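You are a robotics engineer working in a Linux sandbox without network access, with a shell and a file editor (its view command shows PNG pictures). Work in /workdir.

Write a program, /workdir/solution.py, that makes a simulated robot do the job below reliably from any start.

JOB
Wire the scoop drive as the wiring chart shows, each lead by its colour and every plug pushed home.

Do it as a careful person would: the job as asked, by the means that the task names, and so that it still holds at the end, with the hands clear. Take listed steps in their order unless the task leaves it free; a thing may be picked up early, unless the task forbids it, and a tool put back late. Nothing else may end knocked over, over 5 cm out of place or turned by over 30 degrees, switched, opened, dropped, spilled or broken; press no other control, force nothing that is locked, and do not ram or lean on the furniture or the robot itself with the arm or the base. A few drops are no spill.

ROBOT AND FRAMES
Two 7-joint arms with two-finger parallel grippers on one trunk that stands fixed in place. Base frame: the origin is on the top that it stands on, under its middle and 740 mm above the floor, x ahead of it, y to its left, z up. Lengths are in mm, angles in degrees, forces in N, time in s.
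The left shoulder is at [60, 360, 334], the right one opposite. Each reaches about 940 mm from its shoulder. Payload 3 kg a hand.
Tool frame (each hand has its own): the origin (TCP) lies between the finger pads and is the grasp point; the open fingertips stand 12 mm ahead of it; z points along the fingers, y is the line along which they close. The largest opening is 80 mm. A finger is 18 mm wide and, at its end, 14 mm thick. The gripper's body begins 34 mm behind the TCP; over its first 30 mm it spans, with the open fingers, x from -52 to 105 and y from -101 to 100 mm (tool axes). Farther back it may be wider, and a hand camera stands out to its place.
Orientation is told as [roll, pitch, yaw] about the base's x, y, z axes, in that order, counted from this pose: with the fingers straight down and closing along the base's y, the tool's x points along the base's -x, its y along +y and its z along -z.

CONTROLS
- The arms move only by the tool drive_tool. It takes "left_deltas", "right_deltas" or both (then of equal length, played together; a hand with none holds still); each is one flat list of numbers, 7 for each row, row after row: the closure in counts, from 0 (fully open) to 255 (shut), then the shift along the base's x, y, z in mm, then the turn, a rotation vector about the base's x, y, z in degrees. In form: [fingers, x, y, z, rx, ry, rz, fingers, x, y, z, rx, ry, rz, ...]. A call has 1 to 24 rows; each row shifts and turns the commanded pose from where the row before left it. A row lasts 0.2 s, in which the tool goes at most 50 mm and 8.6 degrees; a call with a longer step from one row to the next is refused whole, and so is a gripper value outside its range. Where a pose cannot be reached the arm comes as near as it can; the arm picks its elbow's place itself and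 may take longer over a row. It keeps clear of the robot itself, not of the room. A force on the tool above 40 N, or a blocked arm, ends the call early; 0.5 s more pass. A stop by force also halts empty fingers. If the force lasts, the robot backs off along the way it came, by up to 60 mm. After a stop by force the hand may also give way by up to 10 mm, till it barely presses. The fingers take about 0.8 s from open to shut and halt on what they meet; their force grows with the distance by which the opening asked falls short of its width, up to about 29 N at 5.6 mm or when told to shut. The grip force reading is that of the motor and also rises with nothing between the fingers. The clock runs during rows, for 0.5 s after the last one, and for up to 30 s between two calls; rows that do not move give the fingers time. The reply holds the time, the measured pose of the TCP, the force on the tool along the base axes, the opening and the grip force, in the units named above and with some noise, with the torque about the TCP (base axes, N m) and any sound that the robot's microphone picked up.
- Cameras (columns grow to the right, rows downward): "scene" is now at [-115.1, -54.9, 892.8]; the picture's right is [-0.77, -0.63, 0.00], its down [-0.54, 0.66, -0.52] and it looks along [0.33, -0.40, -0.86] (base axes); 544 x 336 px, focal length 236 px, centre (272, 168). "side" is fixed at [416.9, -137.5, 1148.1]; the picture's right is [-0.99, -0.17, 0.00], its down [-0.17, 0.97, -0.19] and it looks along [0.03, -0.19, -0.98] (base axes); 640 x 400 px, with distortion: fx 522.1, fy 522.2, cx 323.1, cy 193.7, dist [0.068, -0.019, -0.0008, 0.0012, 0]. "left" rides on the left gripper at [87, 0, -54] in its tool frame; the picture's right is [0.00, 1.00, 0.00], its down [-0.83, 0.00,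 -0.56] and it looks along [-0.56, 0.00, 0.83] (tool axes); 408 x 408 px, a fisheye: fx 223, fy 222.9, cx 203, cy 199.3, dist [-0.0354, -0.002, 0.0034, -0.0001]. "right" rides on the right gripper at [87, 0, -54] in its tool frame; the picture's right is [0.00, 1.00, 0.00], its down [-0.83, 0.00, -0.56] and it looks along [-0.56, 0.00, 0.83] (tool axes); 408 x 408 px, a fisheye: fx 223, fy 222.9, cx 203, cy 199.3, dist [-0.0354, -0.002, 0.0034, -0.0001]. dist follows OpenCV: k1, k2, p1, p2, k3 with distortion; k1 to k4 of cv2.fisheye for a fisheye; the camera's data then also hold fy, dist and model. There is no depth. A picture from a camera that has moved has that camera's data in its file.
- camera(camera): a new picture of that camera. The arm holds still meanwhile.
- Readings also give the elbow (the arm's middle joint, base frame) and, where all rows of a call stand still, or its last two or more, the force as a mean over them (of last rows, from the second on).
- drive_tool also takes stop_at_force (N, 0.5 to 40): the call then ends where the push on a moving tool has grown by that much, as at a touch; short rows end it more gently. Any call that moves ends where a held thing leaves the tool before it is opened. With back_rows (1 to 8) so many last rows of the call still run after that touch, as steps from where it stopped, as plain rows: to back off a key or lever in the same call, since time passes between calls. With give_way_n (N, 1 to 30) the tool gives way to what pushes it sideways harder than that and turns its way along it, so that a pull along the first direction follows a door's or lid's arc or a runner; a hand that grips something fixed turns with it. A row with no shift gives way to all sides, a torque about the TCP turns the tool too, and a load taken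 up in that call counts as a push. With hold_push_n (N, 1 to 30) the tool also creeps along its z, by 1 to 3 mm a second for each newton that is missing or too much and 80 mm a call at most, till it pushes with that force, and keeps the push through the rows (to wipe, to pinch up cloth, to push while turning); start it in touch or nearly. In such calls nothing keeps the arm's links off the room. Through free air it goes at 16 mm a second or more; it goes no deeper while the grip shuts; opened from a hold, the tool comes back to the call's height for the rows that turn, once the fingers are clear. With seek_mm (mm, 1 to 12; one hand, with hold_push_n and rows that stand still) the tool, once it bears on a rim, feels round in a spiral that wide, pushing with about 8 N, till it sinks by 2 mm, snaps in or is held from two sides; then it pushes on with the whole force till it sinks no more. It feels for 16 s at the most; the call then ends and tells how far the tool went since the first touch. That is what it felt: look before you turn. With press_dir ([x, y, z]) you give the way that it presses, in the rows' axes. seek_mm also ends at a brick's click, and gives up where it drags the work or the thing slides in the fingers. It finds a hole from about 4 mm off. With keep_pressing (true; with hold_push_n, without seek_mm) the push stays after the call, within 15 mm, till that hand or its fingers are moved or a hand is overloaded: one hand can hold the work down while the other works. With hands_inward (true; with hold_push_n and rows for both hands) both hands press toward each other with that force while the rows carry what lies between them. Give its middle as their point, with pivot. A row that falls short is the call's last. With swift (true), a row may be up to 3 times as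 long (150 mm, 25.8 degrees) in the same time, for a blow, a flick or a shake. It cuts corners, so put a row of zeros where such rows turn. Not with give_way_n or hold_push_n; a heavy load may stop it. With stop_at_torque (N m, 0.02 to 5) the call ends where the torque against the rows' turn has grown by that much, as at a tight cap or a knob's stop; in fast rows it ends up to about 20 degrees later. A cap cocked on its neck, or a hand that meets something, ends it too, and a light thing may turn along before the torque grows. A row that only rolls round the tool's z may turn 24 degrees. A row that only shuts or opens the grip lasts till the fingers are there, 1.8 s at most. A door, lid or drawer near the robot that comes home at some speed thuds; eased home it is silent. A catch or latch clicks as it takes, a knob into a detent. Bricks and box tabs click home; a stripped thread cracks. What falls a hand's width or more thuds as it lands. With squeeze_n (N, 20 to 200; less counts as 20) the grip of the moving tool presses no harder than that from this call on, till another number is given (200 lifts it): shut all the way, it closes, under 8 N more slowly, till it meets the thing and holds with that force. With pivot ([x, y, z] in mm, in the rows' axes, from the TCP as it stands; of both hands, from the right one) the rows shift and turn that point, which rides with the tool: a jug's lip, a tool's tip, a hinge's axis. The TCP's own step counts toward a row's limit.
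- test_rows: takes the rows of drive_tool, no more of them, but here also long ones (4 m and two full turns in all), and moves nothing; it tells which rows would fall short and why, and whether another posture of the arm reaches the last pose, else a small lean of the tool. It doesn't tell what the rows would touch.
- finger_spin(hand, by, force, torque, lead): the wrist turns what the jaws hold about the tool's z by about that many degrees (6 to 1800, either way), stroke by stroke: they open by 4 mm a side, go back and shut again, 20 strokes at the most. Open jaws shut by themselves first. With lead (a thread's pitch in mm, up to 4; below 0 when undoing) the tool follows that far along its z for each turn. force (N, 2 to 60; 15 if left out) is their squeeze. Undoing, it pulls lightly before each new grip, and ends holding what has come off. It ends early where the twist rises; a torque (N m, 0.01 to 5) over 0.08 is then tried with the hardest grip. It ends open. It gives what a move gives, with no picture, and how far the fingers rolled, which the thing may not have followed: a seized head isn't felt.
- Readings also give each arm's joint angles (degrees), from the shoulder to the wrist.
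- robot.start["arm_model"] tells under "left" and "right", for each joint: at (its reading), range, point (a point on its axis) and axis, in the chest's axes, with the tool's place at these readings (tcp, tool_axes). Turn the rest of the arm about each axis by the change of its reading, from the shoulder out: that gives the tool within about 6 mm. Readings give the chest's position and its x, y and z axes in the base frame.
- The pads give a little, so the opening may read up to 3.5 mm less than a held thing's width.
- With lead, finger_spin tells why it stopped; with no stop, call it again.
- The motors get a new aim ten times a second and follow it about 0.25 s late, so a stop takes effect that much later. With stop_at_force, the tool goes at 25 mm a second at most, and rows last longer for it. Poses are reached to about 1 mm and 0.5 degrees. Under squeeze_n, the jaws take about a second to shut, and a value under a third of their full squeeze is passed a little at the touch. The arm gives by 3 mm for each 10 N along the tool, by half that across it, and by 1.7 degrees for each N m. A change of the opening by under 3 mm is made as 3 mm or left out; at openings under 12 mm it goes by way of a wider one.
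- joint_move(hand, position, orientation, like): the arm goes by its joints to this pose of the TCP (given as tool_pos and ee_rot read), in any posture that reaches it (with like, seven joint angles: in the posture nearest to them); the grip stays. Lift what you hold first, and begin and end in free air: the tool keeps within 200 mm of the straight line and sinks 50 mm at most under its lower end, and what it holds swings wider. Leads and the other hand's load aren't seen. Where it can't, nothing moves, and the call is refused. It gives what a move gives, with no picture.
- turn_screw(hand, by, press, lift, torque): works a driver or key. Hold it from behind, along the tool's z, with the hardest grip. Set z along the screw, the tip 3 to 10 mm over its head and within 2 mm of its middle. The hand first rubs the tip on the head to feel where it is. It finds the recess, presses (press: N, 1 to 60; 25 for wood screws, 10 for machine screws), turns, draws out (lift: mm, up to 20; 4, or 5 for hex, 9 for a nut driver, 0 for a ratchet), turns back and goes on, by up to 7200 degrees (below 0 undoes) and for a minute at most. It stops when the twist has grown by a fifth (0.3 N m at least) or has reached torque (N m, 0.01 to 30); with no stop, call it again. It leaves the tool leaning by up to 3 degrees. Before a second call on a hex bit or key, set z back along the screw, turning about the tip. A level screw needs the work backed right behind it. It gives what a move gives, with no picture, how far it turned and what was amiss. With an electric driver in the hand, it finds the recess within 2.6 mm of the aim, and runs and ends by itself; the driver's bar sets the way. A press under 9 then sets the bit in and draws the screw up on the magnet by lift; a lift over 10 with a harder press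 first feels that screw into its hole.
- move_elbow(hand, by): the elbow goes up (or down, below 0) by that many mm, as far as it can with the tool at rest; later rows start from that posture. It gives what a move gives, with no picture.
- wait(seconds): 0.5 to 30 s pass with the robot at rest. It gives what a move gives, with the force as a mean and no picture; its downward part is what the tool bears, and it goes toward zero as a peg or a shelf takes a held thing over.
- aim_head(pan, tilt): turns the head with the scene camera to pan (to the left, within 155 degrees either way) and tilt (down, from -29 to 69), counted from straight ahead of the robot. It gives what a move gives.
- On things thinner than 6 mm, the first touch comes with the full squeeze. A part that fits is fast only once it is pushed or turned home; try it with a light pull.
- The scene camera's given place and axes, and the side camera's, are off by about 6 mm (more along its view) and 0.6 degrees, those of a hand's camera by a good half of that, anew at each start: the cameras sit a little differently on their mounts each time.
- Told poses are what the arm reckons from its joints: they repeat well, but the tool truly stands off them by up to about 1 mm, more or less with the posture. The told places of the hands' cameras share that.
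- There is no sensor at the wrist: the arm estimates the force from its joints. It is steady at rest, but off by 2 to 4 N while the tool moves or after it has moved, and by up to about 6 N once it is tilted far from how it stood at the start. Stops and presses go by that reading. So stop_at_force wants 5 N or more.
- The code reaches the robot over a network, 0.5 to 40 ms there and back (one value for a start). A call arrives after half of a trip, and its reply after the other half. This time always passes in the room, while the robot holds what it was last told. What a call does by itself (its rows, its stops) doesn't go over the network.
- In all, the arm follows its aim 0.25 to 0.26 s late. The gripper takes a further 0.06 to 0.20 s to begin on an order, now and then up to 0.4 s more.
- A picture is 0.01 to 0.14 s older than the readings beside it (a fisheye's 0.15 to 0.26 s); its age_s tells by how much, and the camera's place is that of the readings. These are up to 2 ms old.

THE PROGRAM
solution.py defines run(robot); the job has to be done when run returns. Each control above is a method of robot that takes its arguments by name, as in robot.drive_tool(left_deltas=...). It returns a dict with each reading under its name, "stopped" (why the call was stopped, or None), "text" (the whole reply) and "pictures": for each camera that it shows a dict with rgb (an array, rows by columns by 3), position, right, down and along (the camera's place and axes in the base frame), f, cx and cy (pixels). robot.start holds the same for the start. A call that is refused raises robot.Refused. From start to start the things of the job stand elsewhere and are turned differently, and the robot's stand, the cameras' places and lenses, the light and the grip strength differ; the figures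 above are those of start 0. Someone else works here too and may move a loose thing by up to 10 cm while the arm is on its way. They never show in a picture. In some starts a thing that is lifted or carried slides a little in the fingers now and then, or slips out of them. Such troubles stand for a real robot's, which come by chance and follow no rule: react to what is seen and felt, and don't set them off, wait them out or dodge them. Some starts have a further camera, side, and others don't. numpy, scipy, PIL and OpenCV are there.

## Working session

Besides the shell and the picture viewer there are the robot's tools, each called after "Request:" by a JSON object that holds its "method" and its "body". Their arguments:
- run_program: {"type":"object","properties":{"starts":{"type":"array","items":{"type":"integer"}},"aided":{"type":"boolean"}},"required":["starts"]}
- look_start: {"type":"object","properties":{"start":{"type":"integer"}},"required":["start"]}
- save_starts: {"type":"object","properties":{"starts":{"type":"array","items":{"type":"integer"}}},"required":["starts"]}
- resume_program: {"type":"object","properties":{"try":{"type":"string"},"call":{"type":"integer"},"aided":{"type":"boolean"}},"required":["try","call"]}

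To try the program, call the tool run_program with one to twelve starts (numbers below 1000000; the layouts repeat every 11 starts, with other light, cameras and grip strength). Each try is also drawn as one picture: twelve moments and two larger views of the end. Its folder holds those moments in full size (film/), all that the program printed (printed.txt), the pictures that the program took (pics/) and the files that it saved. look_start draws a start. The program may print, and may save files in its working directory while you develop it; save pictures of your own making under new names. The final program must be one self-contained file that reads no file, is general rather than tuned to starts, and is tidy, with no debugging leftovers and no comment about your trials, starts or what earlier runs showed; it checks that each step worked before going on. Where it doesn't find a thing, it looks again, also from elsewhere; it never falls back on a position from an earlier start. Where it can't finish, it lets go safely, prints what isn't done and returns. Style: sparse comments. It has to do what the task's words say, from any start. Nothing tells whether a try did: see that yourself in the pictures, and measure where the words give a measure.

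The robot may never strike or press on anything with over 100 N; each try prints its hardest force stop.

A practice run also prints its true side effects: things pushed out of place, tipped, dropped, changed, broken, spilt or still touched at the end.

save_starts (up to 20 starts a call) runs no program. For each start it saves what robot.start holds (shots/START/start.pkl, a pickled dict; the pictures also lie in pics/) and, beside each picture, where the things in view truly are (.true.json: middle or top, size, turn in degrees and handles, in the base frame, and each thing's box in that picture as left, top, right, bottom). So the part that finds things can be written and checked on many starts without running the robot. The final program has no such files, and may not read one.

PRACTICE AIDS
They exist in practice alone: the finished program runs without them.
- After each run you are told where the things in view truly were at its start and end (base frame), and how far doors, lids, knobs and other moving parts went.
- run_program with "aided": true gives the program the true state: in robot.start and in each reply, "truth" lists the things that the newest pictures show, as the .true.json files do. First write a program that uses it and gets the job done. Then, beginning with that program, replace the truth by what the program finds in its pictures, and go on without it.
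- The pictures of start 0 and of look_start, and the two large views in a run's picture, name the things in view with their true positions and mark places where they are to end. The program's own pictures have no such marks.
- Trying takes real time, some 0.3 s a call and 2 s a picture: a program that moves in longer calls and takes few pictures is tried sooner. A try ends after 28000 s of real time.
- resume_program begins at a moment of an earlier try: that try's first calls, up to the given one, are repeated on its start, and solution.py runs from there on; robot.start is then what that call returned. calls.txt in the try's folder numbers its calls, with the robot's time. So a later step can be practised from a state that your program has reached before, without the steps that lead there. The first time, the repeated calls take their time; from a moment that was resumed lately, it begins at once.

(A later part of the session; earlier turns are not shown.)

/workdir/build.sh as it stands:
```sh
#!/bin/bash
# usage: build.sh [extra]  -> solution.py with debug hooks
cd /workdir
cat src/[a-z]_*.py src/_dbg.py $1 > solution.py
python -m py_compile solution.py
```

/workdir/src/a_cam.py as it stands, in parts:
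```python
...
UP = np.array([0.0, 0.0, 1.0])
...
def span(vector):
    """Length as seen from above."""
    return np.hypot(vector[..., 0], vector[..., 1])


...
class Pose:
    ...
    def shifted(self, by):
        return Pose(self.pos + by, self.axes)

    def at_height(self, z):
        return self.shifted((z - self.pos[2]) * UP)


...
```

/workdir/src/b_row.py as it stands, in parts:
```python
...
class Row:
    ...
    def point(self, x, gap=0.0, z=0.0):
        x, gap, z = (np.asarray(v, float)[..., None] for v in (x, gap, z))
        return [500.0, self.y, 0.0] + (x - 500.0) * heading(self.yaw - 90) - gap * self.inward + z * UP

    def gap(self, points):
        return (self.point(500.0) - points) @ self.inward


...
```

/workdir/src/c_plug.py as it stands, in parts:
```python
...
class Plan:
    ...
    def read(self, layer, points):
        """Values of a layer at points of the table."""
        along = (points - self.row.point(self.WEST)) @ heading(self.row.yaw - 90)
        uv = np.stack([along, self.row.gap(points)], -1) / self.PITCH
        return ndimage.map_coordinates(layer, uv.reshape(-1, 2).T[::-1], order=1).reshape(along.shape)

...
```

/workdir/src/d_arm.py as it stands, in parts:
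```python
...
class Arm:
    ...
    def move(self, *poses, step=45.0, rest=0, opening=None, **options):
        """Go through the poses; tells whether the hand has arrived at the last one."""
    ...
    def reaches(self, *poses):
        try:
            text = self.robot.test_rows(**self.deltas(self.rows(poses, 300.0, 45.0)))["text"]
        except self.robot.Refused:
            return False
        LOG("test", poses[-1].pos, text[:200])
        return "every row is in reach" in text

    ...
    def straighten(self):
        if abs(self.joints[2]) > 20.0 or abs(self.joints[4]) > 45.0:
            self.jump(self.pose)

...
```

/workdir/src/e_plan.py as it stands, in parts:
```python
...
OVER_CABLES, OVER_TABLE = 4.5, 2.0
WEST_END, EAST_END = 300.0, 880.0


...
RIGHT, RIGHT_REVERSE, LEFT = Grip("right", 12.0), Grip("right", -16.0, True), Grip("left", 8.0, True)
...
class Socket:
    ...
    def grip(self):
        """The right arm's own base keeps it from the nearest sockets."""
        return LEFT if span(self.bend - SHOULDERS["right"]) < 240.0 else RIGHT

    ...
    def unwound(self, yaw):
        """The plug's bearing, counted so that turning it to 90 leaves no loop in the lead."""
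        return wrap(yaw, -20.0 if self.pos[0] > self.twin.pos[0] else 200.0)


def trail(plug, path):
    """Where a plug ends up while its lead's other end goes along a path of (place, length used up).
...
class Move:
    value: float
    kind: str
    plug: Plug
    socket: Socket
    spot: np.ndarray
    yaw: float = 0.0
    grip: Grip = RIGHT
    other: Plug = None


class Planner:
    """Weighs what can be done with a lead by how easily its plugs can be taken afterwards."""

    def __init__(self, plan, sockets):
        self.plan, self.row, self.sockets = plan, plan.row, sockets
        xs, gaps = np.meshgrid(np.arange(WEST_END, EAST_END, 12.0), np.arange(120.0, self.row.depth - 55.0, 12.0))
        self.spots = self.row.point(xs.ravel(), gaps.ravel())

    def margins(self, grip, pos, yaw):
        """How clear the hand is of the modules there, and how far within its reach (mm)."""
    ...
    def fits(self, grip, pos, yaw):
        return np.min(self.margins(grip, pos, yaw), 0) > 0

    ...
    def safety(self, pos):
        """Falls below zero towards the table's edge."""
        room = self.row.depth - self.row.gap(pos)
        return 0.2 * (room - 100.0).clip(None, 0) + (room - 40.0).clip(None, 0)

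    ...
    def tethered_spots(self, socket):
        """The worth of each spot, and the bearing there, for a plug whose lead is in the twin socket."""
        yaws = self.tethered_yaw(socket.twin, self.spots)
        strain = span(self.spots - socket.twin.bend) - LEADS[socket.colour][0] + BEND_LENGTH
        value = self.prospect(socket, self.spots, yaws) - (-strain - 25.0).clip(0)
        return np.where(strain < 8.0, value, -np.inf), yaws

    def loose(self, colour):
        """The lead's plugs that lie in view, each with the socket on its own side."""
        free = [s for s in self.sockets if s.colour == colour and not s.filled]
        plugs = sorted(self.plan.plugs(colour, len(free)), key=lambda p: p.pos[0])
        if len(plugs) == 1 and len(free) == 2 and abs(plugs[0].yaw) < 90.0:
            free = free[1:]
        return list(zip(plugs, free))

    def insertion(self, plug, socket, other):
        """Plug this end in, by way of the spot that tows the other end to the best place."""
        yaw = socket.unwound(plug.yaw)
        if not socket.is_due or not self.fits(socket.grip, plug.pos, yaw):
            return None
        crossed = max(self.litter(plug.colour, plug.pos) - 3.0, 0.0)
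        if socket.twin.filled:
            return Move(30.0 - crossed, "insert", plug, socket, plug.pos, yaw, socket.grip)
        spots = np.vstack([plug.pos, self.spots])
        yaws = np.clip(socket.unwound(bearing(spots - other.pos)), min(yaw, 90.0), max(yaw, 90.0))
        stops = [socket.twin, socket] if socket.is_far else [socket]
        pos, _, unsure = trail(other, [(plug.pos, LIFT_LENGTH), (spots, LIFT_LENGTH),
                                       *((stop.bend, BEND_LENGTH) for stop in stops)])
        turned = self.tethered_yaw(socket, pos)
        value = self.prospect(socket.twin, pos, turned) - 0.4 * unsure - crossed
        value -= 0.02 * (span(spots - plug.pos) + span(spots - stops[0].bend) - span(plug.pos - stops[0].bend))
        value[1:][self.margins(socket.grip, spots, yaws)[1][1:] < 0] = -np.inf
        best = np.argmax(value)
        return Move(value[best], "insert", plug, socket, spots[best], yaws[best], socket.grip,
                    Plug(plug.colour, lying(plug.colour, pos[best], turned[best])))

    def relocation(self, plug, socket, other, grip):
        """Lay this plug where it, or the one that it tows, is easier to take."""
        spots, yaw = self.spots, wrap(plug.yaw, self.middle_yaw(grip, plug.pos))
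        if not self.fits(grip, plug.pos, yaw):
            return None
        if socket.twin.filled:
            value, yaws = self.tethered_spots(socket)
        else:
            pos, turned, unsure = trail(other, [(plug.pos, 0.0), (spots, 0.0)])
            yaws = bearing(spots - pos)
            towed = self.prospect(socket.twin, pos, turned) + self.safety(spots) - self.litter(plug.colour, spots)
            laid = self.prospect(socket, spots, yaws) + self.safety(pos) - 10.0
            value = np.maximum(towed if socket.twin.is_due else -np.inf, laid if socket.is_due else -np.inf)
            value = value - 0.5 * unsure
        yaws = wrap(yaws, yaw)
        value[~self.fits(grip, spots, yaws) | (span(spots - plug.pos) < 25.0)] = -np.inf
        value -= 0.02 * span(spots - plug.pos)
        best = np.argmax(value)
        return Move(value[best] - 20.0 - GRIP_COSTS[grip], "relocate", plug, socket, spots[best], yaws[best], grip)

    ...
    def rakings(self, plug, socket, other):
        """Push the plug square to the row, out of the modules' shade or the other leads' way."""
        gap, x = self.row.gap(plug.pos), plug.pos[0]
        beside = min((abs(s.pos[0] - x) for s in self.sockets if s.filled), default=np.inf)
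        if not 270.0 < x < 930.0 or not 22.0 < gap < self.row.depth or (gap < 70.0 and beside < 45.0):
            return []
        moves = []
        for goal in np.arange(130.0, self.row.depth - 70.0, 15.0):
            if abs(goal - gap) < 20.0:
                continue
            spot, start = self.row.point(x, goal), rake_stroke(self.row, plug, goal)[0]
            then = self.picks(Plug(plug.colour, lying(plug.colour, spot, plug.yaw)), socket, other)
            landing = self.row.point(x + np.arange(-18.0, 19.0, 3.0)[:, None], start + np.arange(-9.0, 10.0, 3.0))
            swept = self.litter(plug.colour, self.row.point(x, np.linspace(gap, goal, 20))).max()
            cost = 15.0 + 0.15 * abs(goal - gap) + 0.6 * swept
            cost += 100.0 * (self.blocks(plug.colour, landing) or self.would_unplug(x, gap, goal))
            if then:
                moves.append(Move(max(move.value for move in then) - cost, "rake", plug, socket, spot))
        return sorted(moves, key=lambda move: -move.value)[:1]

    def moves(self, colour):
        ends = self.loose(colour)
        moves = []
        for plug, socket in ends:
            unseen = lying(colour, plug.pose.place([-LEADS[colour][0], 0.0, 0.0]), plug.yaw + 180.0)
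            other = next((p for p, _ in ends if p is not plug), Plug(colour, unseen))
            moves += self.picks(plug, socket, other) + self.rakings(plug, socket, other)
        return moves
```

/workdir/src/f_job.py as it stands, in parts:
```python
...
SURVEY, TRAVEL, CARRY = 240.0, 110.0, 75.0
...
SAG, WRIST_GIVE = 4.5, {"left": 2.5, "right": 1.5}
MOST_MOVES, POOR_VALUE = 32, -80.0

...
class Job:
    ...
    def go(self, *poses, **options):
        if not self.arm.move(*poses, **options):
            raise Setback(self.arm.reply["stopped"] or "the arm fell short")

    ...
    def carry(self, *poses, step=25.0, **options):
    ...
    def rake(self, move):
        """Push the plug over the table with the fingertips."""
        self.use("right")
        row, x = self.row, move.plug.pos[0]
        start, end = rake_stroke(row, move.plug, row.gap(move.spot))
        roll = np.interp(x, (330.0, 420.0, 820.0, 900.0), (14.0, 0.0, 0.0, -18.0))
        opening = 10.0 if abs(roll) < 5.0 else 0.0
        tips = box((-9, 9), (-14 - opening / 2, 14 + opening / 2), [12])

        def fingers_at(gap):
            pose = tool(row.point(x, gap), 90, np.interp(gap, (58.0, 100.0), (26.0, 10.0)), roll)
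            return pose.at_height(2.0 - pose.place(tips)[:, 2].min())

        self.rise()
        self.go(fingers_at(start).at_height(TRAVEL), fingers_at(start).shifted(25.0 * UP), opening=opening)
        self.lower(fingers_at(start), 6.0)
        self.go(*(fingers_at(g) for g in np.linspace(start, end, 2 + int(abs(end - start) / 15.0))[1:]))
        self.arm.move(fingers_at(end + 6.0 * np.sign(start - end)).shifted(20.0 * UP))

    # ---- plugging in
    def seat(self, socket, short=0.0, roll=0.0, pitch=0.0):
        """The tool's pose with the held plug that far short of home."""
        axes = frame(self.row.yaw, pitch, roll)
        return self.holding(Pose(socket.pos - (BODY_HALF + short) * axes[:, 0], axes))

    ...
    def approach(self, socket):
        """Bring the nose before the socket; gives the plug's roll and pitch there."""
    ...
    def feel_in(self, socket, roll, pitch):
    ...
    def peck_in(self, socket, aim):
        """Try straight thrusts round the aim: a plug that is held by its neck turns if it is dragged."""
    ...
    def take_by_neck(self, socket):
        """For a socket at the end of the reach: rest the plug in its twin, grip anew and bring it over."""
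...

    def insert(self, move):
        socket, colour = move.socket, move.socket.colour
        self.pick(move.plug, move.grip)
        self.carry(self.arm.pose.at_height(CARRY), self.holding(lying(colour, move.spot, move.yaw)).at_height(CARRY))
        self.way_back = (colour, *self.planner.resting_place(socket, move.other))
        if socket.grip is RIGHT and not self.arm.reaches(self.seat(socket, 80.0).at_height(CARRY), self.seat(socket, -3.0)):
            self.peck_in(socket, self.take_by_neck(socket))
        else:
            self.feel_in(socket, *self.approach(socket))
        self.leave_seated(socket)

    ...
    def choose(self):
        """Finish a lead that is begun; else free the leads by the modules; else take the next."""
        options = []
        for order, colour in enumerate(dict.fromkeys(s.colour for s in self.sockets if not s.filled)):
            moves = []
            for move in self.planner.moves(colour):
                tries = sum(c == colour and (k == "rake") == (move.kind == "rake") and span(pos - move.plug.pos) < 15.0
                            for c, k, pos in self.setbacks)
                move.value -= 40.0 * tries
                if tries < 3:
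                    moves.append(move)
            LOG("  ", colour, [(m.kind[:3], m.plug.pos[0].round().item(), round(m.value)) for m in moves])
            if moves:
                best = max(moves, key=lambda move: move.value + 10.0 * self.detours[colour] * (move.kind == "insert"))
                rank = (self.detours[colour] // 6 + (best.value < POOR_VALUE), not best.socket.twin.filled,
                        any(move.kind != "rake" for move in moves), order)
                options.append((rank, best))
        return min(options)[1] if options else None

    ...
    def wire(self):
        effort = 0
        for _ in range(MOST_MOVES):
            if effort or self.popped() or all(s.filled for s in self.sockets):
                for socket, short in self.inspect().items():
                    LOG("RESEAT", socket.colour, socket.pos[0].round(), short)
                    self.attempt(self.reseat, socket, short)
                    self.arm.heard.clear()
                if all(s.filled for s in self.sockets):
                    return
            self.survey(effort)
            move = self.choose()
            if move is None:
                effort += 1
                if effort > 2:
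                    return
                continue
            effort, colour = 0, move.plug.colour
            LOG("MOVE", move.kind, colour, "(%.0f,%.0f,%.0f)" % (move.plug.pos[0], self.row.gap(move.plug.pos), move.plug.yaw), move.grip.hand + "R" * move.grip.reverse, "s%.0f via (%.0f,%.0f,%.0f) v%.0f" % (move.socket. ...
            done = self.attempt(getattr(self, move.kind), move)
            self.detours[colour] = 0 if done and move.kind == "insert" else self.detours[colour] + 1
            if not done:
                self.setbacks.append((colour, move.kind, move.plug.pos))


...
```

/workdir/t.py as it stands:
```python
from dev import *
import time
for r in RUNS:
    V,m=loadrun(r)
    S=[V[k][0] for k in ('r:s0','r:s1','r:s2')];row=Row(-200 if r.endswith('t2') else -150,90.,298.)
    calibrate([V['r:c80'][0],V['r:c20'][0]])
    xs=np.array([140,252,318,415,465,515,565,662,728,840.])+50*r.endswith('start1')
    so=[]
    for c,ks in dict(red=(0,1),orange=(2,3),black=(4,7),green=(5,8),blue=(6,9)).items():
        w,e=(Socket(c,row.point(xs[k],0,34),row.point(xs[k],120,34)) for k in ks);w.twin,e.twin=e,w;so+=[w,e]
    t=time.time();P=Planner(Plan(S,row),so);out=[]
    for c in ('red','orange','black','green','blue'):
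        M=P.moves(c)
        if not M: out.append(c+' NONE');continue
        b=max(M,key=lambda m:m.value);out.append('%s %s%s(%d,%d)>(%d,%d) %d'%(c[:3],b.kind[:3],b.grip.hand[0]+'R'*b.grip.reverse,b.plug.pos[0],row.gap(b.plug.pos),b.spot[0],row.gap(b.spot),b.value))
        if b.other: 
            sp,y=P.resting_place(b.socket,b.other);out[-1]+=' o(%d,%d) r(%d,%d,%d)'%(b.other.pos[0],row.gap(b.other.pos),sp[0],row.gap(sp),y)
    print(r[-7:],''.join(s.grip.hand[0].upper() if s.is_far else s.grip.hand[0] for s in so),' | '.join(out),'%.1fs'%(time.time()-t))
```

```bash
cd /workdir; sed -n 458,470p runs/025_start7/log.txt | cut -c1-200; echo; grep -n "MOVE insert blue (746" -A12 runs/025_start7/log.txt | cut -c1-260; echo;  grep -n "MOVE insert red (313" -A22 runs/025_start6/log.txt | cut -c1-260 | tail -12
```

```text
   green [('rak', 470.0, -107)]
MOVE rake green (470,82,137) right s515 via (471,130,0) v-107 None
right 7 {} [ 469.4 -193.1   43.3] [-0.1, -25.7, 90.3] 10.1 [0.7, -1.0, 4.0] [  14.   20.    7.  143.   72.   23. -139.] None t=588 
right 1 {'stop_at_force': 12} [ 469.2 -193.8   39. ] [0.4, -26.0, 89.6] 10.4 [-0.8, -2.3, 0.8] [  14.   21.    7.  143.   73.   23. -139.] stopped in row 1 (right hand): the force on the tool changed 
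right 1 {'stop_at_force': 12} [ 471.  -192.5   16.6] [-0.2, -25.7, 90.4] 10.0 [0.6, -1.0, 2.4] [  13.   26.    8.  140.   76.   21. -144.] None t=590 
right 5 {} [ 470.6 -254.2   15.8] [-0.3, -10.1, 90.0] 10.0 [0.0, 1.3, -0.3] [  22.   24.   -2.  145.   56.   13. -125.] None t=592 
right 1 {} [ 470.2 -247.6   35. ] [0.4, -10.5, 89.8] 10.0 [2.1, 0.2, -0.9] [  25.   20.   -5.  147.   51.   15. -119.] None t=593 
right 2 {} [ 470.2 -245.6  107.8] [0.6, -10.6, 89.8] 10.1 [1.3, 5.8, -8.6] [  30.    6.  -14.  151.   32.   23. -103.] None t=594 
right 9 {} [ 506.9 -250.9  120.5] [2.4, -7.2, 90.5] 3.6 [1.7, -1.0, -0.7] [ 30.   9. -16. 144.  21.  30. -95.] stopped in row 3 (right hand): the force on the tool passed its limit at 46 N (the readin
look 68
right 6 {} [ 430.1 -320.   239.5] [10.5, 10.0, 92.0] 3.6 [0.5, 0.1, -0.3] [ 27. -17. -18. 149. -15.  60. -71.] None t=596 heard: pop | stops so far: 1, the hardest at 46 N
look 69
   green [('ins', 462.0, 25), ('rel', 462.0, 6), ('rel', 462.0, 4), ('rak', 462.0, -96)]

300:MOVE insert blue (746,267,2) right s840 via (744,120,16) v25 -> (480,201,173)
301-right 16 {} [ 742.8 -416.3  110.2] [0.5, -12.2, 1.9] 34.1 [0.6, 1.9, 0.7] [ -4.  36.  -0. 106.   5.  27. -11.] None t=398 
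302-look 46
303-CLOSE [-1.8  0.2  0. ] -0 0.78 lit 3.9 true [1.9 0.7 0. ] yaw 0 tilt 90 [0.0, 14.0]
304-right 2 {} [ 741.7 -416.3   40.9] [-0.2, -12.2, 1.5] 24.1 [1.1, 2.3, 0.3] [ -4.  44.  -1. 104.   5.  20. -10.] None t=399 
305-right 1 {'stop_at_force': 12} [ 740.4 -415.5   17.1] [0.1, -11.7, 2.0] 24.1 [-0.3, 1.4, 1.2] [ -4.  47.  -0. 102.   5.  19. -11.] None t=400 
306-right 5 {} [ 740.4 -415.5   17.1] [0.1, -11.8, 2.0] 15.2 [-0.2, 1.6, 1.1] [ -4.  47.  -0. 102.   5.  19. -11.] None t=402 
307-right 9 {} [ 740.6 -370.4   75.5] [-0.4, -11.6, 6.3] 0.0 [1.0, 0.7, 0.1] [ -1.  39.  -0. 105.   3.  24. -10.] stopped in row 5 (right hand): the held thing left the tool; the commanded pose is now the measured one t=403 stopped in row 5 (right hand): the h
308-SETBACK the plug slipped out [ 740.6 -370.4   75.5] 0.0 [ -1.  39.  -0. 105.   3.  24. -10.]
309-right 3 {} [ 740.7 -370.2   75.4] [-0.4, -11.6, 6.3] 10.0 [1.7, 1.0, 1.0] [ -1.  39.  -0. 105.   3.  24. -10.] None t=405 
310-right 1 {} [ 740.  -370.4  109.9] [-0.4, -11.6, 6.3] 10.0 [0.3, 2.6, 0.3] [ -1.  35.  -0. 106.   3.  27.  -9.] None t=405 
311-right 15 {} [ 740.3 -318.2  240.1] [5.0, 10.1, 90.7] 0.0 [1.1, 1.3, 0.1] [ -4.  32.  13.  86. -17.  70. -76.] None t=409 
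312-look 47

102-left 15 {} [ 315.6 -369.6  111.8] [-0.3, 7.9, 15.7] 31.0 [0.1, 0.4, 0.3] [67. 58.  3. 62.  6. 61. 82.] None t=133 stops so far: 1, the hardest at 40 N
103-look 21
104-CLOSE [-1.2  1.9  0. ] 2 0.74 lit 7.2 true [-0.7  0.5  0.5] yaw -1 tilt 90 [0.0, 13.0]
105-left 2 {} [ 313.6 -365.7   39.3] [0.0, 8.1, 17.9] 21.0 [1.0, 0.4, 0.1] [68. 64.  3. 61.  7. 56. 83.] None t=134 stops so far: 1, the hardest at 40 N
106-left 1 {'stop_at_force': 12} [ 314.1 -366.8   24.6] [-0.5, 8.2, 17.7] 21.0 [0.0, 0.6, -0.4] [67. 66.  3. 60.  7. 54. 82.] stopped in row 1 (left hand): the force on the tool changed by as much as was asked; the commanded pose now lies on the row's line, as
107-left 1 {'stop_at_force': 12} [ 314.  -366.7   24.8] [0.1, 8.2, 18.2] 21.0 [0.0, 0.0, 0.4] [68. 66.  3. 59.  7. 55. 83.] stopped in row 1 (left hand): the force on the tool changed by as much as was asked; the commanded pose now lies on the row's line, as f
108-SETBACK something is in the fingers' way [ 314.  -366.7   24.8] 21.0 [68. 66.  3. 59.  7. 55. 83.]
109-left 3 {} [ 314.2 -366.8   25.6] [-0.1, 8.2, 18.2] 30.0 [0.0, -0.6, 1.6] [68. 66.  3. 59.  7. 55. 83.] None t=138 stops so far: 1, the hardest at 40 N
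110-left 2 {} [ 314.4 -366.2  109.2] [0.0, 8.2, 18.2] 30.0 [0.5, -0.1, 1.0] [67. 57.  3. 63.  7. 60. 84.] None t=139 stops so far: 1, the hardest at 40 N
111-left 23 {} [450.3 150.3 480.1] [0.1, 0.1, 0.1] 30.0 [0.5, 1.1, 0.7] [ 32. -21.  -3. 119.  -1.  82.  29.] None t=144 stops so far: 1, the hardest at 40 N
112-jump right [ 210.2 -729.8  380.3] [-69. -28.   1. 140.   1.  69.  -1.] None t=147 stops so far: 1, the hardest at 40 N
113-jump right [ 450.5 -449.4  330.3] [-39. -28.  24. 145.  12.  62. -23.] None t=148 stops so far: 1, the hardest at 40 N
```

```bash
cd /workdir; python - <<'E'
p='src/e_plan.py';s=open(p).read()
def rep(a,b):
    global s
    assert s.count(a)==1,a
    s=s.replace(a,b)
rep("value[1:][self.margins(socket.grip, spots, yaws)[1][1:] < 0] = -np.inf","value[1:][self.margins(socket.grip, spots, yaws)[1][1:] < 15.0] = -np.inf")
rep("""        if socket.twin.filled:
            value, yaws = self.tethered_spots(socket)
        else:
            pos, turned, unsure = trail(other, [(plug.pos, 0.0), (spots, 0.0)])
""","""        ready = grip is socket.grip and self.fits(grip, plug.pos, socket.unwound(plug.yaw))
        if socket.twin.filled:
            if ready:
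                return None
            value, yaws = self.tethered_spots(socket)
        else:
            pos, turned, unsure = trail(other, [(plug.pos, 0.0), (spots, 0.0)])
""")
rep("""            value = np.maximum(towed if socket.twin.is_due else -np.inf, laid if socket.is_due else -np.inf)
            value = value - 0.5 * unsure
""","""            value = np.maximum(towed if socket.twin.is_due else -np.inf,
                               laid if socket.is_due and not ready else -np.inf) - 0.5 * unsure
""")
rep("""    def loose(self, colour):
        \"\"\"The lead's plugs that lie in view, each with the socket on its own side.\"\"\"
""","""    def find_ends(self, colour):
        \"\"\"The lead's plugs that lie in view, each with the socket on its own side.\"\"\"
""")
rep("""        self.spots = self.row.point(xs.ravel(), gaps.ravel())
""","""        self.spots = self.row.point(xs.ravel(), gaps.ravel())
        self.ends = {colour: self.find_ends(colour) for colour in dict.fromkeys(s.colour for s in sockets if not s.filled)}
""")
rep("""        ends = self.loose(colour)
""","""        ends = self.ends[colour]
""")
rep("""    def moves(self, colour):
""","""    def buried(self, move):
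        \"\"\"How many plugs by the modules would be shut in by the lead that this move plugs in.\"\"\"
        west, east = sorted((move.socket.pos[0], move.socket.twin.pos[0]))
        return sum(max(west - 45.0, RAKE_WEST) < plug.pos[0] < east + 45.0 and self.row.gap(plug.pos) < 95.0
                   for colour, ends in self.ends.items() for plug, _ in ends
                   if move.kind == "insert" and colour != move.plug.colour)

    def moves(self, colour):
""")
rep("if not 270.0 < x < 930.0 or","if not RAKE_WEST < x < RAKE_EAST or")
rep("WEST_END, EAST_END = 300.0, 880.0\n","WEST_END, EAST_END, RAKE_WEST, RAKE_EAST = 300.0, 880.0, 270.0, 930.0\n")
open(p,'w').write(s)

p='src/f_job.py';s=open(p).read()
rep("""        self.go(*(fingers_at(g) for g in np.linspace(start, end, 2 + int(abs(end - start) / 15.0))[1:]))
        self.arm.move(fingers_at(end + 6.0 * np.sign(start - end)).shifted(20.0 * UP))
""","""        self.go(*(fingers_at(g) for g in np.linspace(start, end, 2 + int(abs(end - start) / 9.0))[1:]))
        self.arm.move(fingers_at(end + 6.0 * np.sign(start - end)).shifted(20.0 * UP))
        self.arm.move(rest=2, opening=30.0)
""")
rep("""        if socket.grip is RIGHT and not self.arm.reaches(self.seat(socket, 80.0).at_height(CARRY), self.seat(socket, -3.0)):
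            self.peck_in(socket, self.take_by_neck(socket))
        else:
            self.feel_in(socket, *self.approach(socket))
""","""        if socket.grip is LEFT or self.is_in_reach(socket):
            self.feel_in(socket, *self.approach(socket))
        else:
            self.peck_in(socket, self.take_by_neck(socket))
""")
rep("""    def insert(self, move):
""","""    def is_in_reach(self, socket):
        \"\"\"Whether the held plug can be brought home, if need be after a change of the arm's posture.\"\"\"
        path = self.seat(socket, 80.0).at_height(CARRY), self.seat(socket, -3.0)
        if self.arm.reaches(*path):
            return True
        self.carry(self.seat(socket.twin, 90.0).at_height(TRAVEL))
        self.arm.straighten()
        return self.arm.reaches(*path)

    def insert(self, move):
""")
rep("""        for order, colour in enumerate(dict.fromkeys(s.colour for s in self.sockets if not s.filled)):""",
"""        for order, colour in enumerate(self.planner.ends):""")
rep("""                rank = (self.detours[colour] // 6 + (best.value < POOR_VALUE), not best.socket.twin.filled,
                        any(move.kind != "rake" for move in moves), order)""",
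"""                rank = (self.detours[colour] // 6 + (best.value < POOR_VALUE), self.planner.buried(best),
                        not best.socket.twin.filled, any(move.kind != "rake" for move in moves), order)""")
rep('''"""Finish a lead that is begun; else free the leads by the modules; else take the next."""''',
'''"""Shut no plug in; finish a lead that is begun; else free those by the modules; else take the next."""''')
rep("MOST_MOVES, POOR_VALUE = 32,","MOST_MOVES, POOR_VALUE = 40,")
open(p,'w').write(s)
E
sed -i "s/b.value))$/b.value));out[-1]+=' B%d'%P.buried(b)*bool(P.buried(b))/" t.py; ./build.sh; python t.py | sed 's/ r([-0-9,]*)//g'
```

```text
start11 llrrrrrrrr red rakr(300,61)>(300,130) -34 | ora relrR(400,107)>(756,203) -1 | bla rakr(477,48)>(477,130) 0 | gre insr(546,171)>(432,240) 18 B1 o(783,170) | blu insr(687,269)>(744,119) 28 o(478,198) 4.1s
_start1 lrrrrrrrrR red relr(507,160)>(852,119) -28 | ora insr(299,125)>(312,132) -21 B1 o(588,65) | bla rakr(855,30)>(855,129) -61 | gre insr(544,110)>(544,110) 21 B1 o(849,152) | blu insr(831,209)>(696,119) 26 B2 o(530,205) 4.0s
_start2 llrrrrrrrr red relr(443,257)>(876,131) -48 | ora rakr(456,51)>(456,130) -34 | bla rakr(494,71)>(494,220) -25 | gre insr(763,111)>(768,179) 2 B1 o(442,137) | blu insr(760,240)>(768,119) 24 B1 o(483,217) 4.6s
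_start3 llrrrrrrrr red rakr(308,65)>(308,130) -41 | ora relr(429,145)>(828,203) -1 | bla insr(561,107)>(384,240) 0 B1 o(711,114) | gre relrR(785,179)>(780,143) -6 | blu insr(659,213)>(659,213) 28 o(476,190) 4.1s
_start4 llrrrrrrrr red rakr(310,80)>(310,130) -28 | ora rakr(450,78)>(450,130) -23 | bla rakr(525,64)>(525,130) -27 | gre insr(826,252)>(768,155) 23 B1 o(469,171) | blu insr(660,154)>(780,191) 25 B1 o(479,205) 3.8s
_start5 llrrrrrrrr red rakr(468,74)>(468,130) -17 | ora rakr(420,30)>(420,130) -34 | bla insr(446,197)>(456,180) 29 B2 o(732,197) | gre insr(564,223)>(552,216) 8 o(800,137) | blu rakr(649,229)>(649,175) -52 4.4s
_start6 llrrrrrrrr red relr(492,208)>(612,132) -16 | ora rakr(449,32)>(449,130) -31 | bla insr(563,115)>(384,240) 6 B1 o(713,120) | gre insr(492,158)>(516,120) 19 o(799,151) | blu insr(764,268)>(864,239) 14 o(489,237) 3.7s
_start7 llrrrrrrrr red relr(508,268)>(612,144) -29 | ora rakr(495,71)>(495,145) -135 | bla insr(440,110)>(444,216) 25 B2 o(743,138) | gre rakr(842,46)>(842,129) -71 | blu insr(718,266)>(780,119) 28 B1 o(478,198) 4.4s
_start8 llrrrrrrrr red rakr(324,46)>(324,145) -46 | ora relr(395,110)>(876,203) -3 | bla insr(521,108)>(372,240) 22 o(707,137) | gre insr(822,238)>(840,215) 23 o(483,186) | blu insr(699,235)>(864,239) 20 o(480,208) 5.4s
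_start9 llrrrrrrrr red relrR(334,138)>(684,204) -2 | ora relr(431,110)>(816,191) -12 | bla relrR(451,162)>(480,156) -3 | gre insr(556,154)>(456,240) 18 o(798,156) | blu insr(789,219)>(804,119) 22 B1 o(483,218) 4.4s
start10 llrrrrrrrr red rakr(300,60)>(300,130) -42 | ora relr(427,151)>(852,191) 1 | bla rakr(770,102)>(770,129) -25 | gre insr(541,204)>(456,228) 17 o(799,145) | blu insr(790,262)>(840,119) 29 o(478,198) 5.5s
```

```bash
cd /workdir; cat > ed.py <<'E'
class Ed:
    def __init__(s,p): s.p='/workdir/src/'+p; s.s=open(s.p).read()
    def __call__(s,a,b):
        assert s.s.count(a)==1,(s.s.count(a),a)
        s.s=s.s.replace(a,b); open(s.p,'w').write(s.s)
E
python - <<'E'
from ed import Ed
rep=Ed('e_plan.py')
rep("""        ready = grip is socket.grip and self.fits(grip, plug.pos, socket.unwound(plug.yaw))
        if socket.twin.filled:
            if ready:
                return None
            value, yaws = self.tethered_spots(socket)
""","""        needless = 45.0 * self.fits(socket.grip, plug.pos, socket.unwound(plug.yaw))
        if socket.twin.filled:
            value, yaws = self.tethered_spots(socket)
            value -= needless
""")
rep("""self.safety(pos) - 10.0
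            value = np.maximum(towed if socket.twin.is_due else -np.inf,
                               laid if socket.is_due and not ready else -np.inf) - 0.5 * unsure
""","""self.safety(pos) - 10.0 - needless
            value = np.maximum(towed if socket.twin.is_due else -np.inf, laid if socket.is_due else -np.inf)
            value -= 0.5 * unsure
""")
rep("    grip: Grip = RIGHT\n","    grip: Grip = None\n")
rep=Ed('f_job.py')
rep("""                tries = sum(c == colour and (k == "rake") == (move.kind == "rake") and span(pos - move.plug.pos) < 15.0
                            for c, k, pos in self.setbacks)
""","""                tries = sum(move.is_like(failed) for failed in self.setbacks)
""")
rep("self.setbacks.append((colour, move.kind, move.plug.pos))","self.setbacks.append(move)")
rep('''move.grip.hand + "R" * move.grip.reverse''','''move.grip and move.grip.hand + "R" * move.grip.reverse''')
rep=Ed('e_plan.py')
rep("""    other: Plug = None
""","""    other: Plug = None

    def is_like(self, move):
        return self.socket is move.socket and self.grip is move.grip and span(self.plug.pos - move.plug.pos) < 15.0
""")
E
sed -i "s/b.grip.hand\[0\]+'R'\*b.grip.reverse/b.grip and b.grip.hand[0]+'R'*b.grip.reverse or ''/" t.py; ./build.sh; python t.py | sed 's/ r([-0-9,]*)//g' | cut -c1-200 | sed -n '2,4p;8p;10p'
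```

```text
_start1 lrrrrrrrrR red relr(507,160)>(852,119) -28 | ora insr(299,125)>(312,132) -21 B1 o(588,65) | bla rak(855,30)>(855,129) -61 | gre insr(544,110)>(544,110) 21 B1 o(849,152) | blu insr(831,209)>(69
_start2 llrrrrrrrr red relr(443,257)>(876,131) -48 | ora rak(456,51)>(456,130) -34 | bla rak(494,71)>(494,220) -25 | gre insr(763,111)>(768,179) 2 B1 o(442,137) | blu insr(760,240)>(768,119) 24 B1 o(4
_start3 llrrrrrrrr red rak(308,65)>(308,130) -41 | ora relr(429,145)>(828,203) -1 | bla insr(561,107)>(384,240) 0 B1 o(711,114) | gre insr(785,179)>(828,239) -22 o(496,105) | blu insr(659,213)>(659,21
_start7 llrrrrrrrr red relr(508,268)>(612,144) -29 | ora rak(495,71)>(495,145) -135 | bla insr(440,110)>(444,216) 25 B2 o(743,138) | gre rak(842,46)>(842,129) -71 | blu insr(718,266)>(780,119) 28 B1 o
_start9 llrrrrrrrr red relrR(334,138)>(684,204) -2 | ora relr(431,110)>(816,191) -12 | bla insr(451,162)>(372,216) -4 o(706,108) | gre insr(556,154)>(456,240) 18 o(798,156) | blu insr(789,219)>(804,11
```

Request:
{"method": "run_program", "body": {"starts": [3,4,8,10,18], "aided": true}}

```text
start 3: the program ran to its end; ended at 539 s after 316 calls; force stops 0; side effects: none; picture: runs/026_start3/film.png
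truly, at the start (base frame, mm): red lead middle [149.0, -214.0, 5.0]; red plug middle [-9.0, -205.0, 7.0], turned 88.0 degrees; red plug middle [305.0, -214.0, 7.0], turned -92.0 degrees; orange lead middle [276.0, -245.0, 3.0]; orange plug middle [127.0, -197.0, 7.0], turned 72.0 degrees; orange plug middle [425.0, -294.0, 7.0], turned -108.0 degrees; black lead middle [739.0, -240.0, 3.0]; black plug middle [556.0, -257.0, 6.0], turned 92.0 degrees; black plug middle [918.0, -205.0, 6.0], turned -77.0 degrees; green lead middle [601.0, -279.0, 3.0]; green plug middle [420.0, -231.0, 6.0], turned 75.0 degrees; green plug middle [781.0, -328.0, 6.0], turned -105.0 degrees; blue lead middle [429.0, -367.0, 3.0]; blue plug middle [201.0, -371.0, 7.0], turned 91.0 degrees; blue plug middle [658.0, -362.0, 7.0], turned -89.0 degrees; wiring chart middle [518.0, 38.0, 140.0], turned 0.0 degrees
truly, at the end (base frame, mm): red lead middle [205.0, -247.0, 27.0]; red plug middle [140.0, -164.0, 34.0], turned -1.0 degrees; red plug middle [252.0, -164.0, 34.0], turned 0.0 degrees; orange lead middle [356.0, -248.0, 24.0]; orange plug middle [317.0, -166.0, 34.0], turned -2.0 degrees; orange plug middle [415.0, -164.0, 34.0], turned 0.0 degrees; black lead middle [568.0, -249.0, 18.0]; black plug middle [465.0, -163.0, 34.0], turned 0.0 degrees; black plug middle [662.0, -163.0, 34.0], turned 0.0 degrees; green lead middle [617.0, -250.0, 20.0]; green plug middle [515.0, -164.0, 34.0], turned 0.0 degrees; green plug middle [728.0, -164.0, 34.0], turned 0.0 degrees; blue lead middle [708.0, -262.0, 17.0]; blue plug middle [565.0, -162.0, 34.0], turned 0.0 degrees; blue plug middle [840.0, -162.0, 34.0], turned 0.0 degrees; wiring chart middle [518.0, 38.0, 140.0], turned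 0.0 degrees
truly, parts that move: stapler arm turns from 0 (shut) to 9 (open) degrees: -0 at the start, -0 to -0 on the way, -0 at the end

start 4: the program ran to its end; ended at 997 s after 590 calls; force stops 1, the hardest at 40 N; side effects: none; picture: runs/026_start4/film.png
truly, at the start (base frame, mm): red lead middle [155.0, -218.0, 3.0]; red plug middle [-1.0, -204.0, 7.0], turned 85.0 degrees; red plug middle [311.0, -232.0, 7.0], turned -95.0 degrees; orange lead middle [295.0, -206.0, 3.0]; orange plug middle [140.0, -182.0, 7.0], turned 81.0 degrees; orange plug middle [450.0, -229.0, 7.0], turned -99.0 degrees; black lead middle [706.0, -210.0, 3.0]; black plug middle [524.0, -214.0, 6.0], turned 91.0 degrees; black plug middle [889.0, -206.0, 6.0], turned -89.0 degrees; green lead middle [645.0, -357.0, 4.0]; green plug middle [463.0, -321.0, 6.0], turned 80.0 degrees; green plug middle [825.0, -402.0, 6.0], turned -105.0 degrees; blue lead middle [444.0, -360.0, 3.0]; blue plug middle [219.0, -398.0, 7.0], turned 101.0 degrees; blue plug middle [663.0, -304.0, 7.0], turned -74.0 degrees; wiring chart middle [490.0, 34.0, 140.0], turned 0.0 degrees
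truly, at the end (base frame, mm): red lead middle [206.0, -247.0, 27.0]; red plug middle [140.0, -164.0, 34.0], turned 0.0 degrees; red plug middle [252.0, -164.0, 35.0], turned 0.0 degrees; orange lead middle [358.0, -248.0, 23.0]; orange plug middle [318.0, -164.0, 34.0], turned 0.0 degrees; orange plug middle [415.0, -164.0, 34.0], turned 0.0 degrees; black lead middle [569.0, -250.0, 23.0]; black plug middle [465.0, -163.0, 34.0], turned 0.0 degrees; black plug middle [662.0, -163.0, 34.0], turned 0.0 degrees; green lead middle [603.0, -248.0, 17.0]; green plug middle [515.0, -164.0, 34.0], turned 0.0 degrees; green plug middle [725.0, -167.0, 32.0], turned -8.0 degrees; blue lead middle [708.0, -262.0, 16.0]; blue plug middle [565.0, -162.0, 34.0], turned 0.0 degrees; blue plug middle [840.0, -162.0, 34.0], turned 0.0 degrees; wiring chart middle [490.0, 34.0, 140.0], turned 0.0 degrees
truly, parts that move: stapler arm turns from 0 (shut) to 9 (open) degrees: -0 at the start, -0 to -0 on the way, -0 at the end

start 8: the program ran to its end; ended at 527 s after 314 calls; force stops 0; side effects: none; picture: runs/026_start8/film.png
truly, at the start (base frame, mm): red lead middle [167.0, -197.0, 3.0]; red plug middle [9.0, -203.0, 7.0], turned 92.0 degrees; red plug middle [324.0, -197.0, 7.0], turned -93.0 degrees; orange lead middle [241.0, -249.0, 4.0]; orange plug middle [106.0, -181.0, 11.0], turned 52.0 degrees; orange plug middle [395.0, -260.0, 7.0], turned -81.0 degrees; black lead middle [702.0, -258.0, 3.0]; black plug middle [519.0, -259.0, 6.0], turned 90.0 degrees; black plug middle [885.0, -258.0, 6.0], turned -90.0 degrees; green lead middle [636.0, -361.0, 3.0]; green plug middle [452.0, -332.0, 6.0], turned 81.0 degrees; green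 plug middle [821.0, -389.0, 6.0], turned -99.0 degrees; blue lead middle [473.0, -371.0, 3.0]; blue plug middle [245.0, -355.0, 7.0], turned 86.0 degrees; blue plug middle [701.0, -387.0, 7.0], turned -94.0 degrees; wiring chart middle [490.0, 34.0, 140.0], turned 0.0 degrees
truly, at the end (base frame, mm): red lead middle [206.0, -247.0, 26.0]; red plug middle [140.0, -164.0, 34.0], turned 0.0 degrees; red plug middle [252.0, -164.0, 34.0], turned 0.0 degrees; orange lead middle [368.0, -248.0, 28.0]; orange plug middle [318.0, -164.0, 34.0], turned 54.0 degrees; orange plug middle [415.0, -164.0, 34.0], turned -29.0 degrees; black lead middle [569.0, -249.0, 18.0]; black plug middle [465.0, -163.0, 34.0], turned 0.0 degrees; black plug middle [662.0, -163.0, 34.0], turned 0.0 degrees; green lead middle [616.0, -249.0, 21.0]; green plug middle [515.0, -164.0, 34.0], turned 0.0 degrees; green plug middle [728.0, -164.0, 34.0], turned 0.0 degrees; blue lead middle [707.0, -263.0, 17.0]; blue plug middle [565.0, -162.0, 34.0], turned 0.0 degrees; blue plug middle [840.0, -162.0, 34.0], turned 0.0 degrees; wiring chart middle [490.0, 34.0, 140.0], turned 0.0 degrees
truly, parts that move: stapler arm turns from 0 (shut) to 9 (open) degrees: -0 at the start, -0 to -0 on the way, -0 at the end

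start 10: the program ran to its end; ended at 510 s after 300 calls; force stops 0; side effects: none; picture: runs/026_start10/film.png
truly, at the start (base frame, mm): red lead middle [146.0, -203.0, 5.0]; red plug middle [-11.0, -181.0, 7.0], turned 85.0 degrees; red plug middle [301.0, -210.0, 7.0], turned -95.0 degrees; orange lead middle [282.0, -247.0, 3.0]; orange plug middle [135.0, -191.0, 7.0], turned 69.0 degrees; orange plug middle [429.0, -302.0, 7.0], turned -111.0 degrees; black lead middle [588.0, -251.0, 3.0]; black plug middle [405.0, -249.0, 6.0], turned 89.0 degrees; black plug middle [771.0, -253.0, 6.0], turned -91.0 degrees; green lead middle [723.0, -314.0, 3.0]; green plug middle [541.0, -354.0, 6.0], turned 103.0 degrees; green plug middle [905.0, -273.0, 6.0], turned -77.0 degrees; blue lead middle [564.0, -390.0, 3.0]; blue plug middle [336.0, -368.0, 7.0], turned 84.0 degrees; blue plug middle [791.0, -413.0, 7.0], turned -96.0 degrees; wiring chart middle [495.0, 35.0, 140.0], turned 1.0 degrees
truly, at the end (base frame, mm): red lead middle [204.0, -247.0, 27.0]; red plug middle [140.0, -164.0, 34.0], turned 0.0 degrees; red plug middle [252.0, -164.0, 34.0], turned 0.0 degrees; orange lead middle [357.0, -248.0, 28.0]; orange plug middle [318.0, -164.0, 34.0], turned 0.0 degrees; orange plug middle [415.0, -164.0, 34.0], turned 0.0 degrees; black lead middle [569.0, -249.0, 18.0]; black plug middle [465.0, -163.0, 34.0], turned 0.0 degrees; black plug middle [662.0, -163.0, 34.0], turned 0.0 degrees; green lead middle [616.0, -249.0, 21.0]; green plug middle [515.0, -164.0, 34.0], turned 0.0 degrees; green plug middle [728.0, -164.0, 34.0], turned 0.0 degrees; blue lead middle [707.0, -263.0, 17.0]; blue plug middle [565.0, -162.0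, 34.0], turned 0.0 degrees; blue plug middle [840.0, -162.0, 34.0], turned 0.0 degrees; wiring chart middle [495.0, 35.0, 140.0], turned 1.0 degrees
truly, parts that move: stapler arm turns from 0 (shut) to 9 (open) degrees: -0 at the start, -0 to -0 on the way, -0 at the end

start 18: the program ran to its end; ended at 352 s after 220 calls; force stops 0; side effects: none; picture: runs/026_start18/film.png
truly, at the start (base frame, mm): red lead middle [355.0, -390.0, 5.0]; red plug middle [199.0, -375.0, 7.0], turned 82.0 degrees; red plug middle [510.0, -418.0, 7.0], turned -98.0 degrees; orange lead middle [341.0, -207.0, 3.0]; orange plug middle [185.0, -192.0, 7.0], turned 85.0 degrees; orange plug middle [497.0, -222.0, 7.0], turned -95.0 degrees; black lead middle [624.0, -271.0, 3.0]; black plug middle [441.0, -259.0, 6.0], turned 86.0 degrees; black plug middle [806.0, -284.0, 6.0], turned -94.0 degrees; green lead middle [657.0, -191.0, 3.0]; green plug middle [471.0, -187.0, 6.0], turned 89.0 degrees; green plug middle [844.0, -195.0, 6.0], turned -91.0 degrees; blue lead middle [494.0, -401.0, 3.0]; blue plug middle [266.0, -386.0, 7.0], turned 86.0 degrees; blue plug middle [722.0, -415.0, 7.0], turned -94.0 degrees; wiring chart middle [490.0, 34.0, 140.0], turned 0.0 degrees
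truly, at the end (base frame, mm): red lead middle [355.0, -390.0, 5.0]; red plug middle [199.0, -375.0, 7.0], turned 82.0 degrees; red plug middle [510.0, -418.0, 7.0], turned -98.0 degrees; orange lead middle [918.0, -245.0, 3.0]; orange plug middle [800.0, -158.0, 7.0], turned 77.0 degrees; orange plug middle [948.0, -384.0, 7.0], turned 170.0 degrees; black lead middle [569.0, -249.0, 20.0]; black plug middle [465.0, -163.0, 34.0], turned 0.0 degrees; black plug middle [662.0, -163.0, 34.0], turned 0.0 degrees; green lead middle [616.0, -250.0, 23.0]; green plug middle [515.0, -164.0, 35.0], turned 0.0 degrees; green plug middle [728.0, -164.0, 34.0], turned 0.0 degrees; blue lead middle [494.0, -401.0, 3.0]; blue plug middle [266.0, -386.0, 7.0], turned 86.0 degrees; blue plug middle [722.0, -415.0, 7.0], turned -94.0 degrees; wiring chart middle [490.0, 34.0, 140.0], turned 0.0 degrees
Not done: plugs still out: red, red, orange, orange, blue, blue
```

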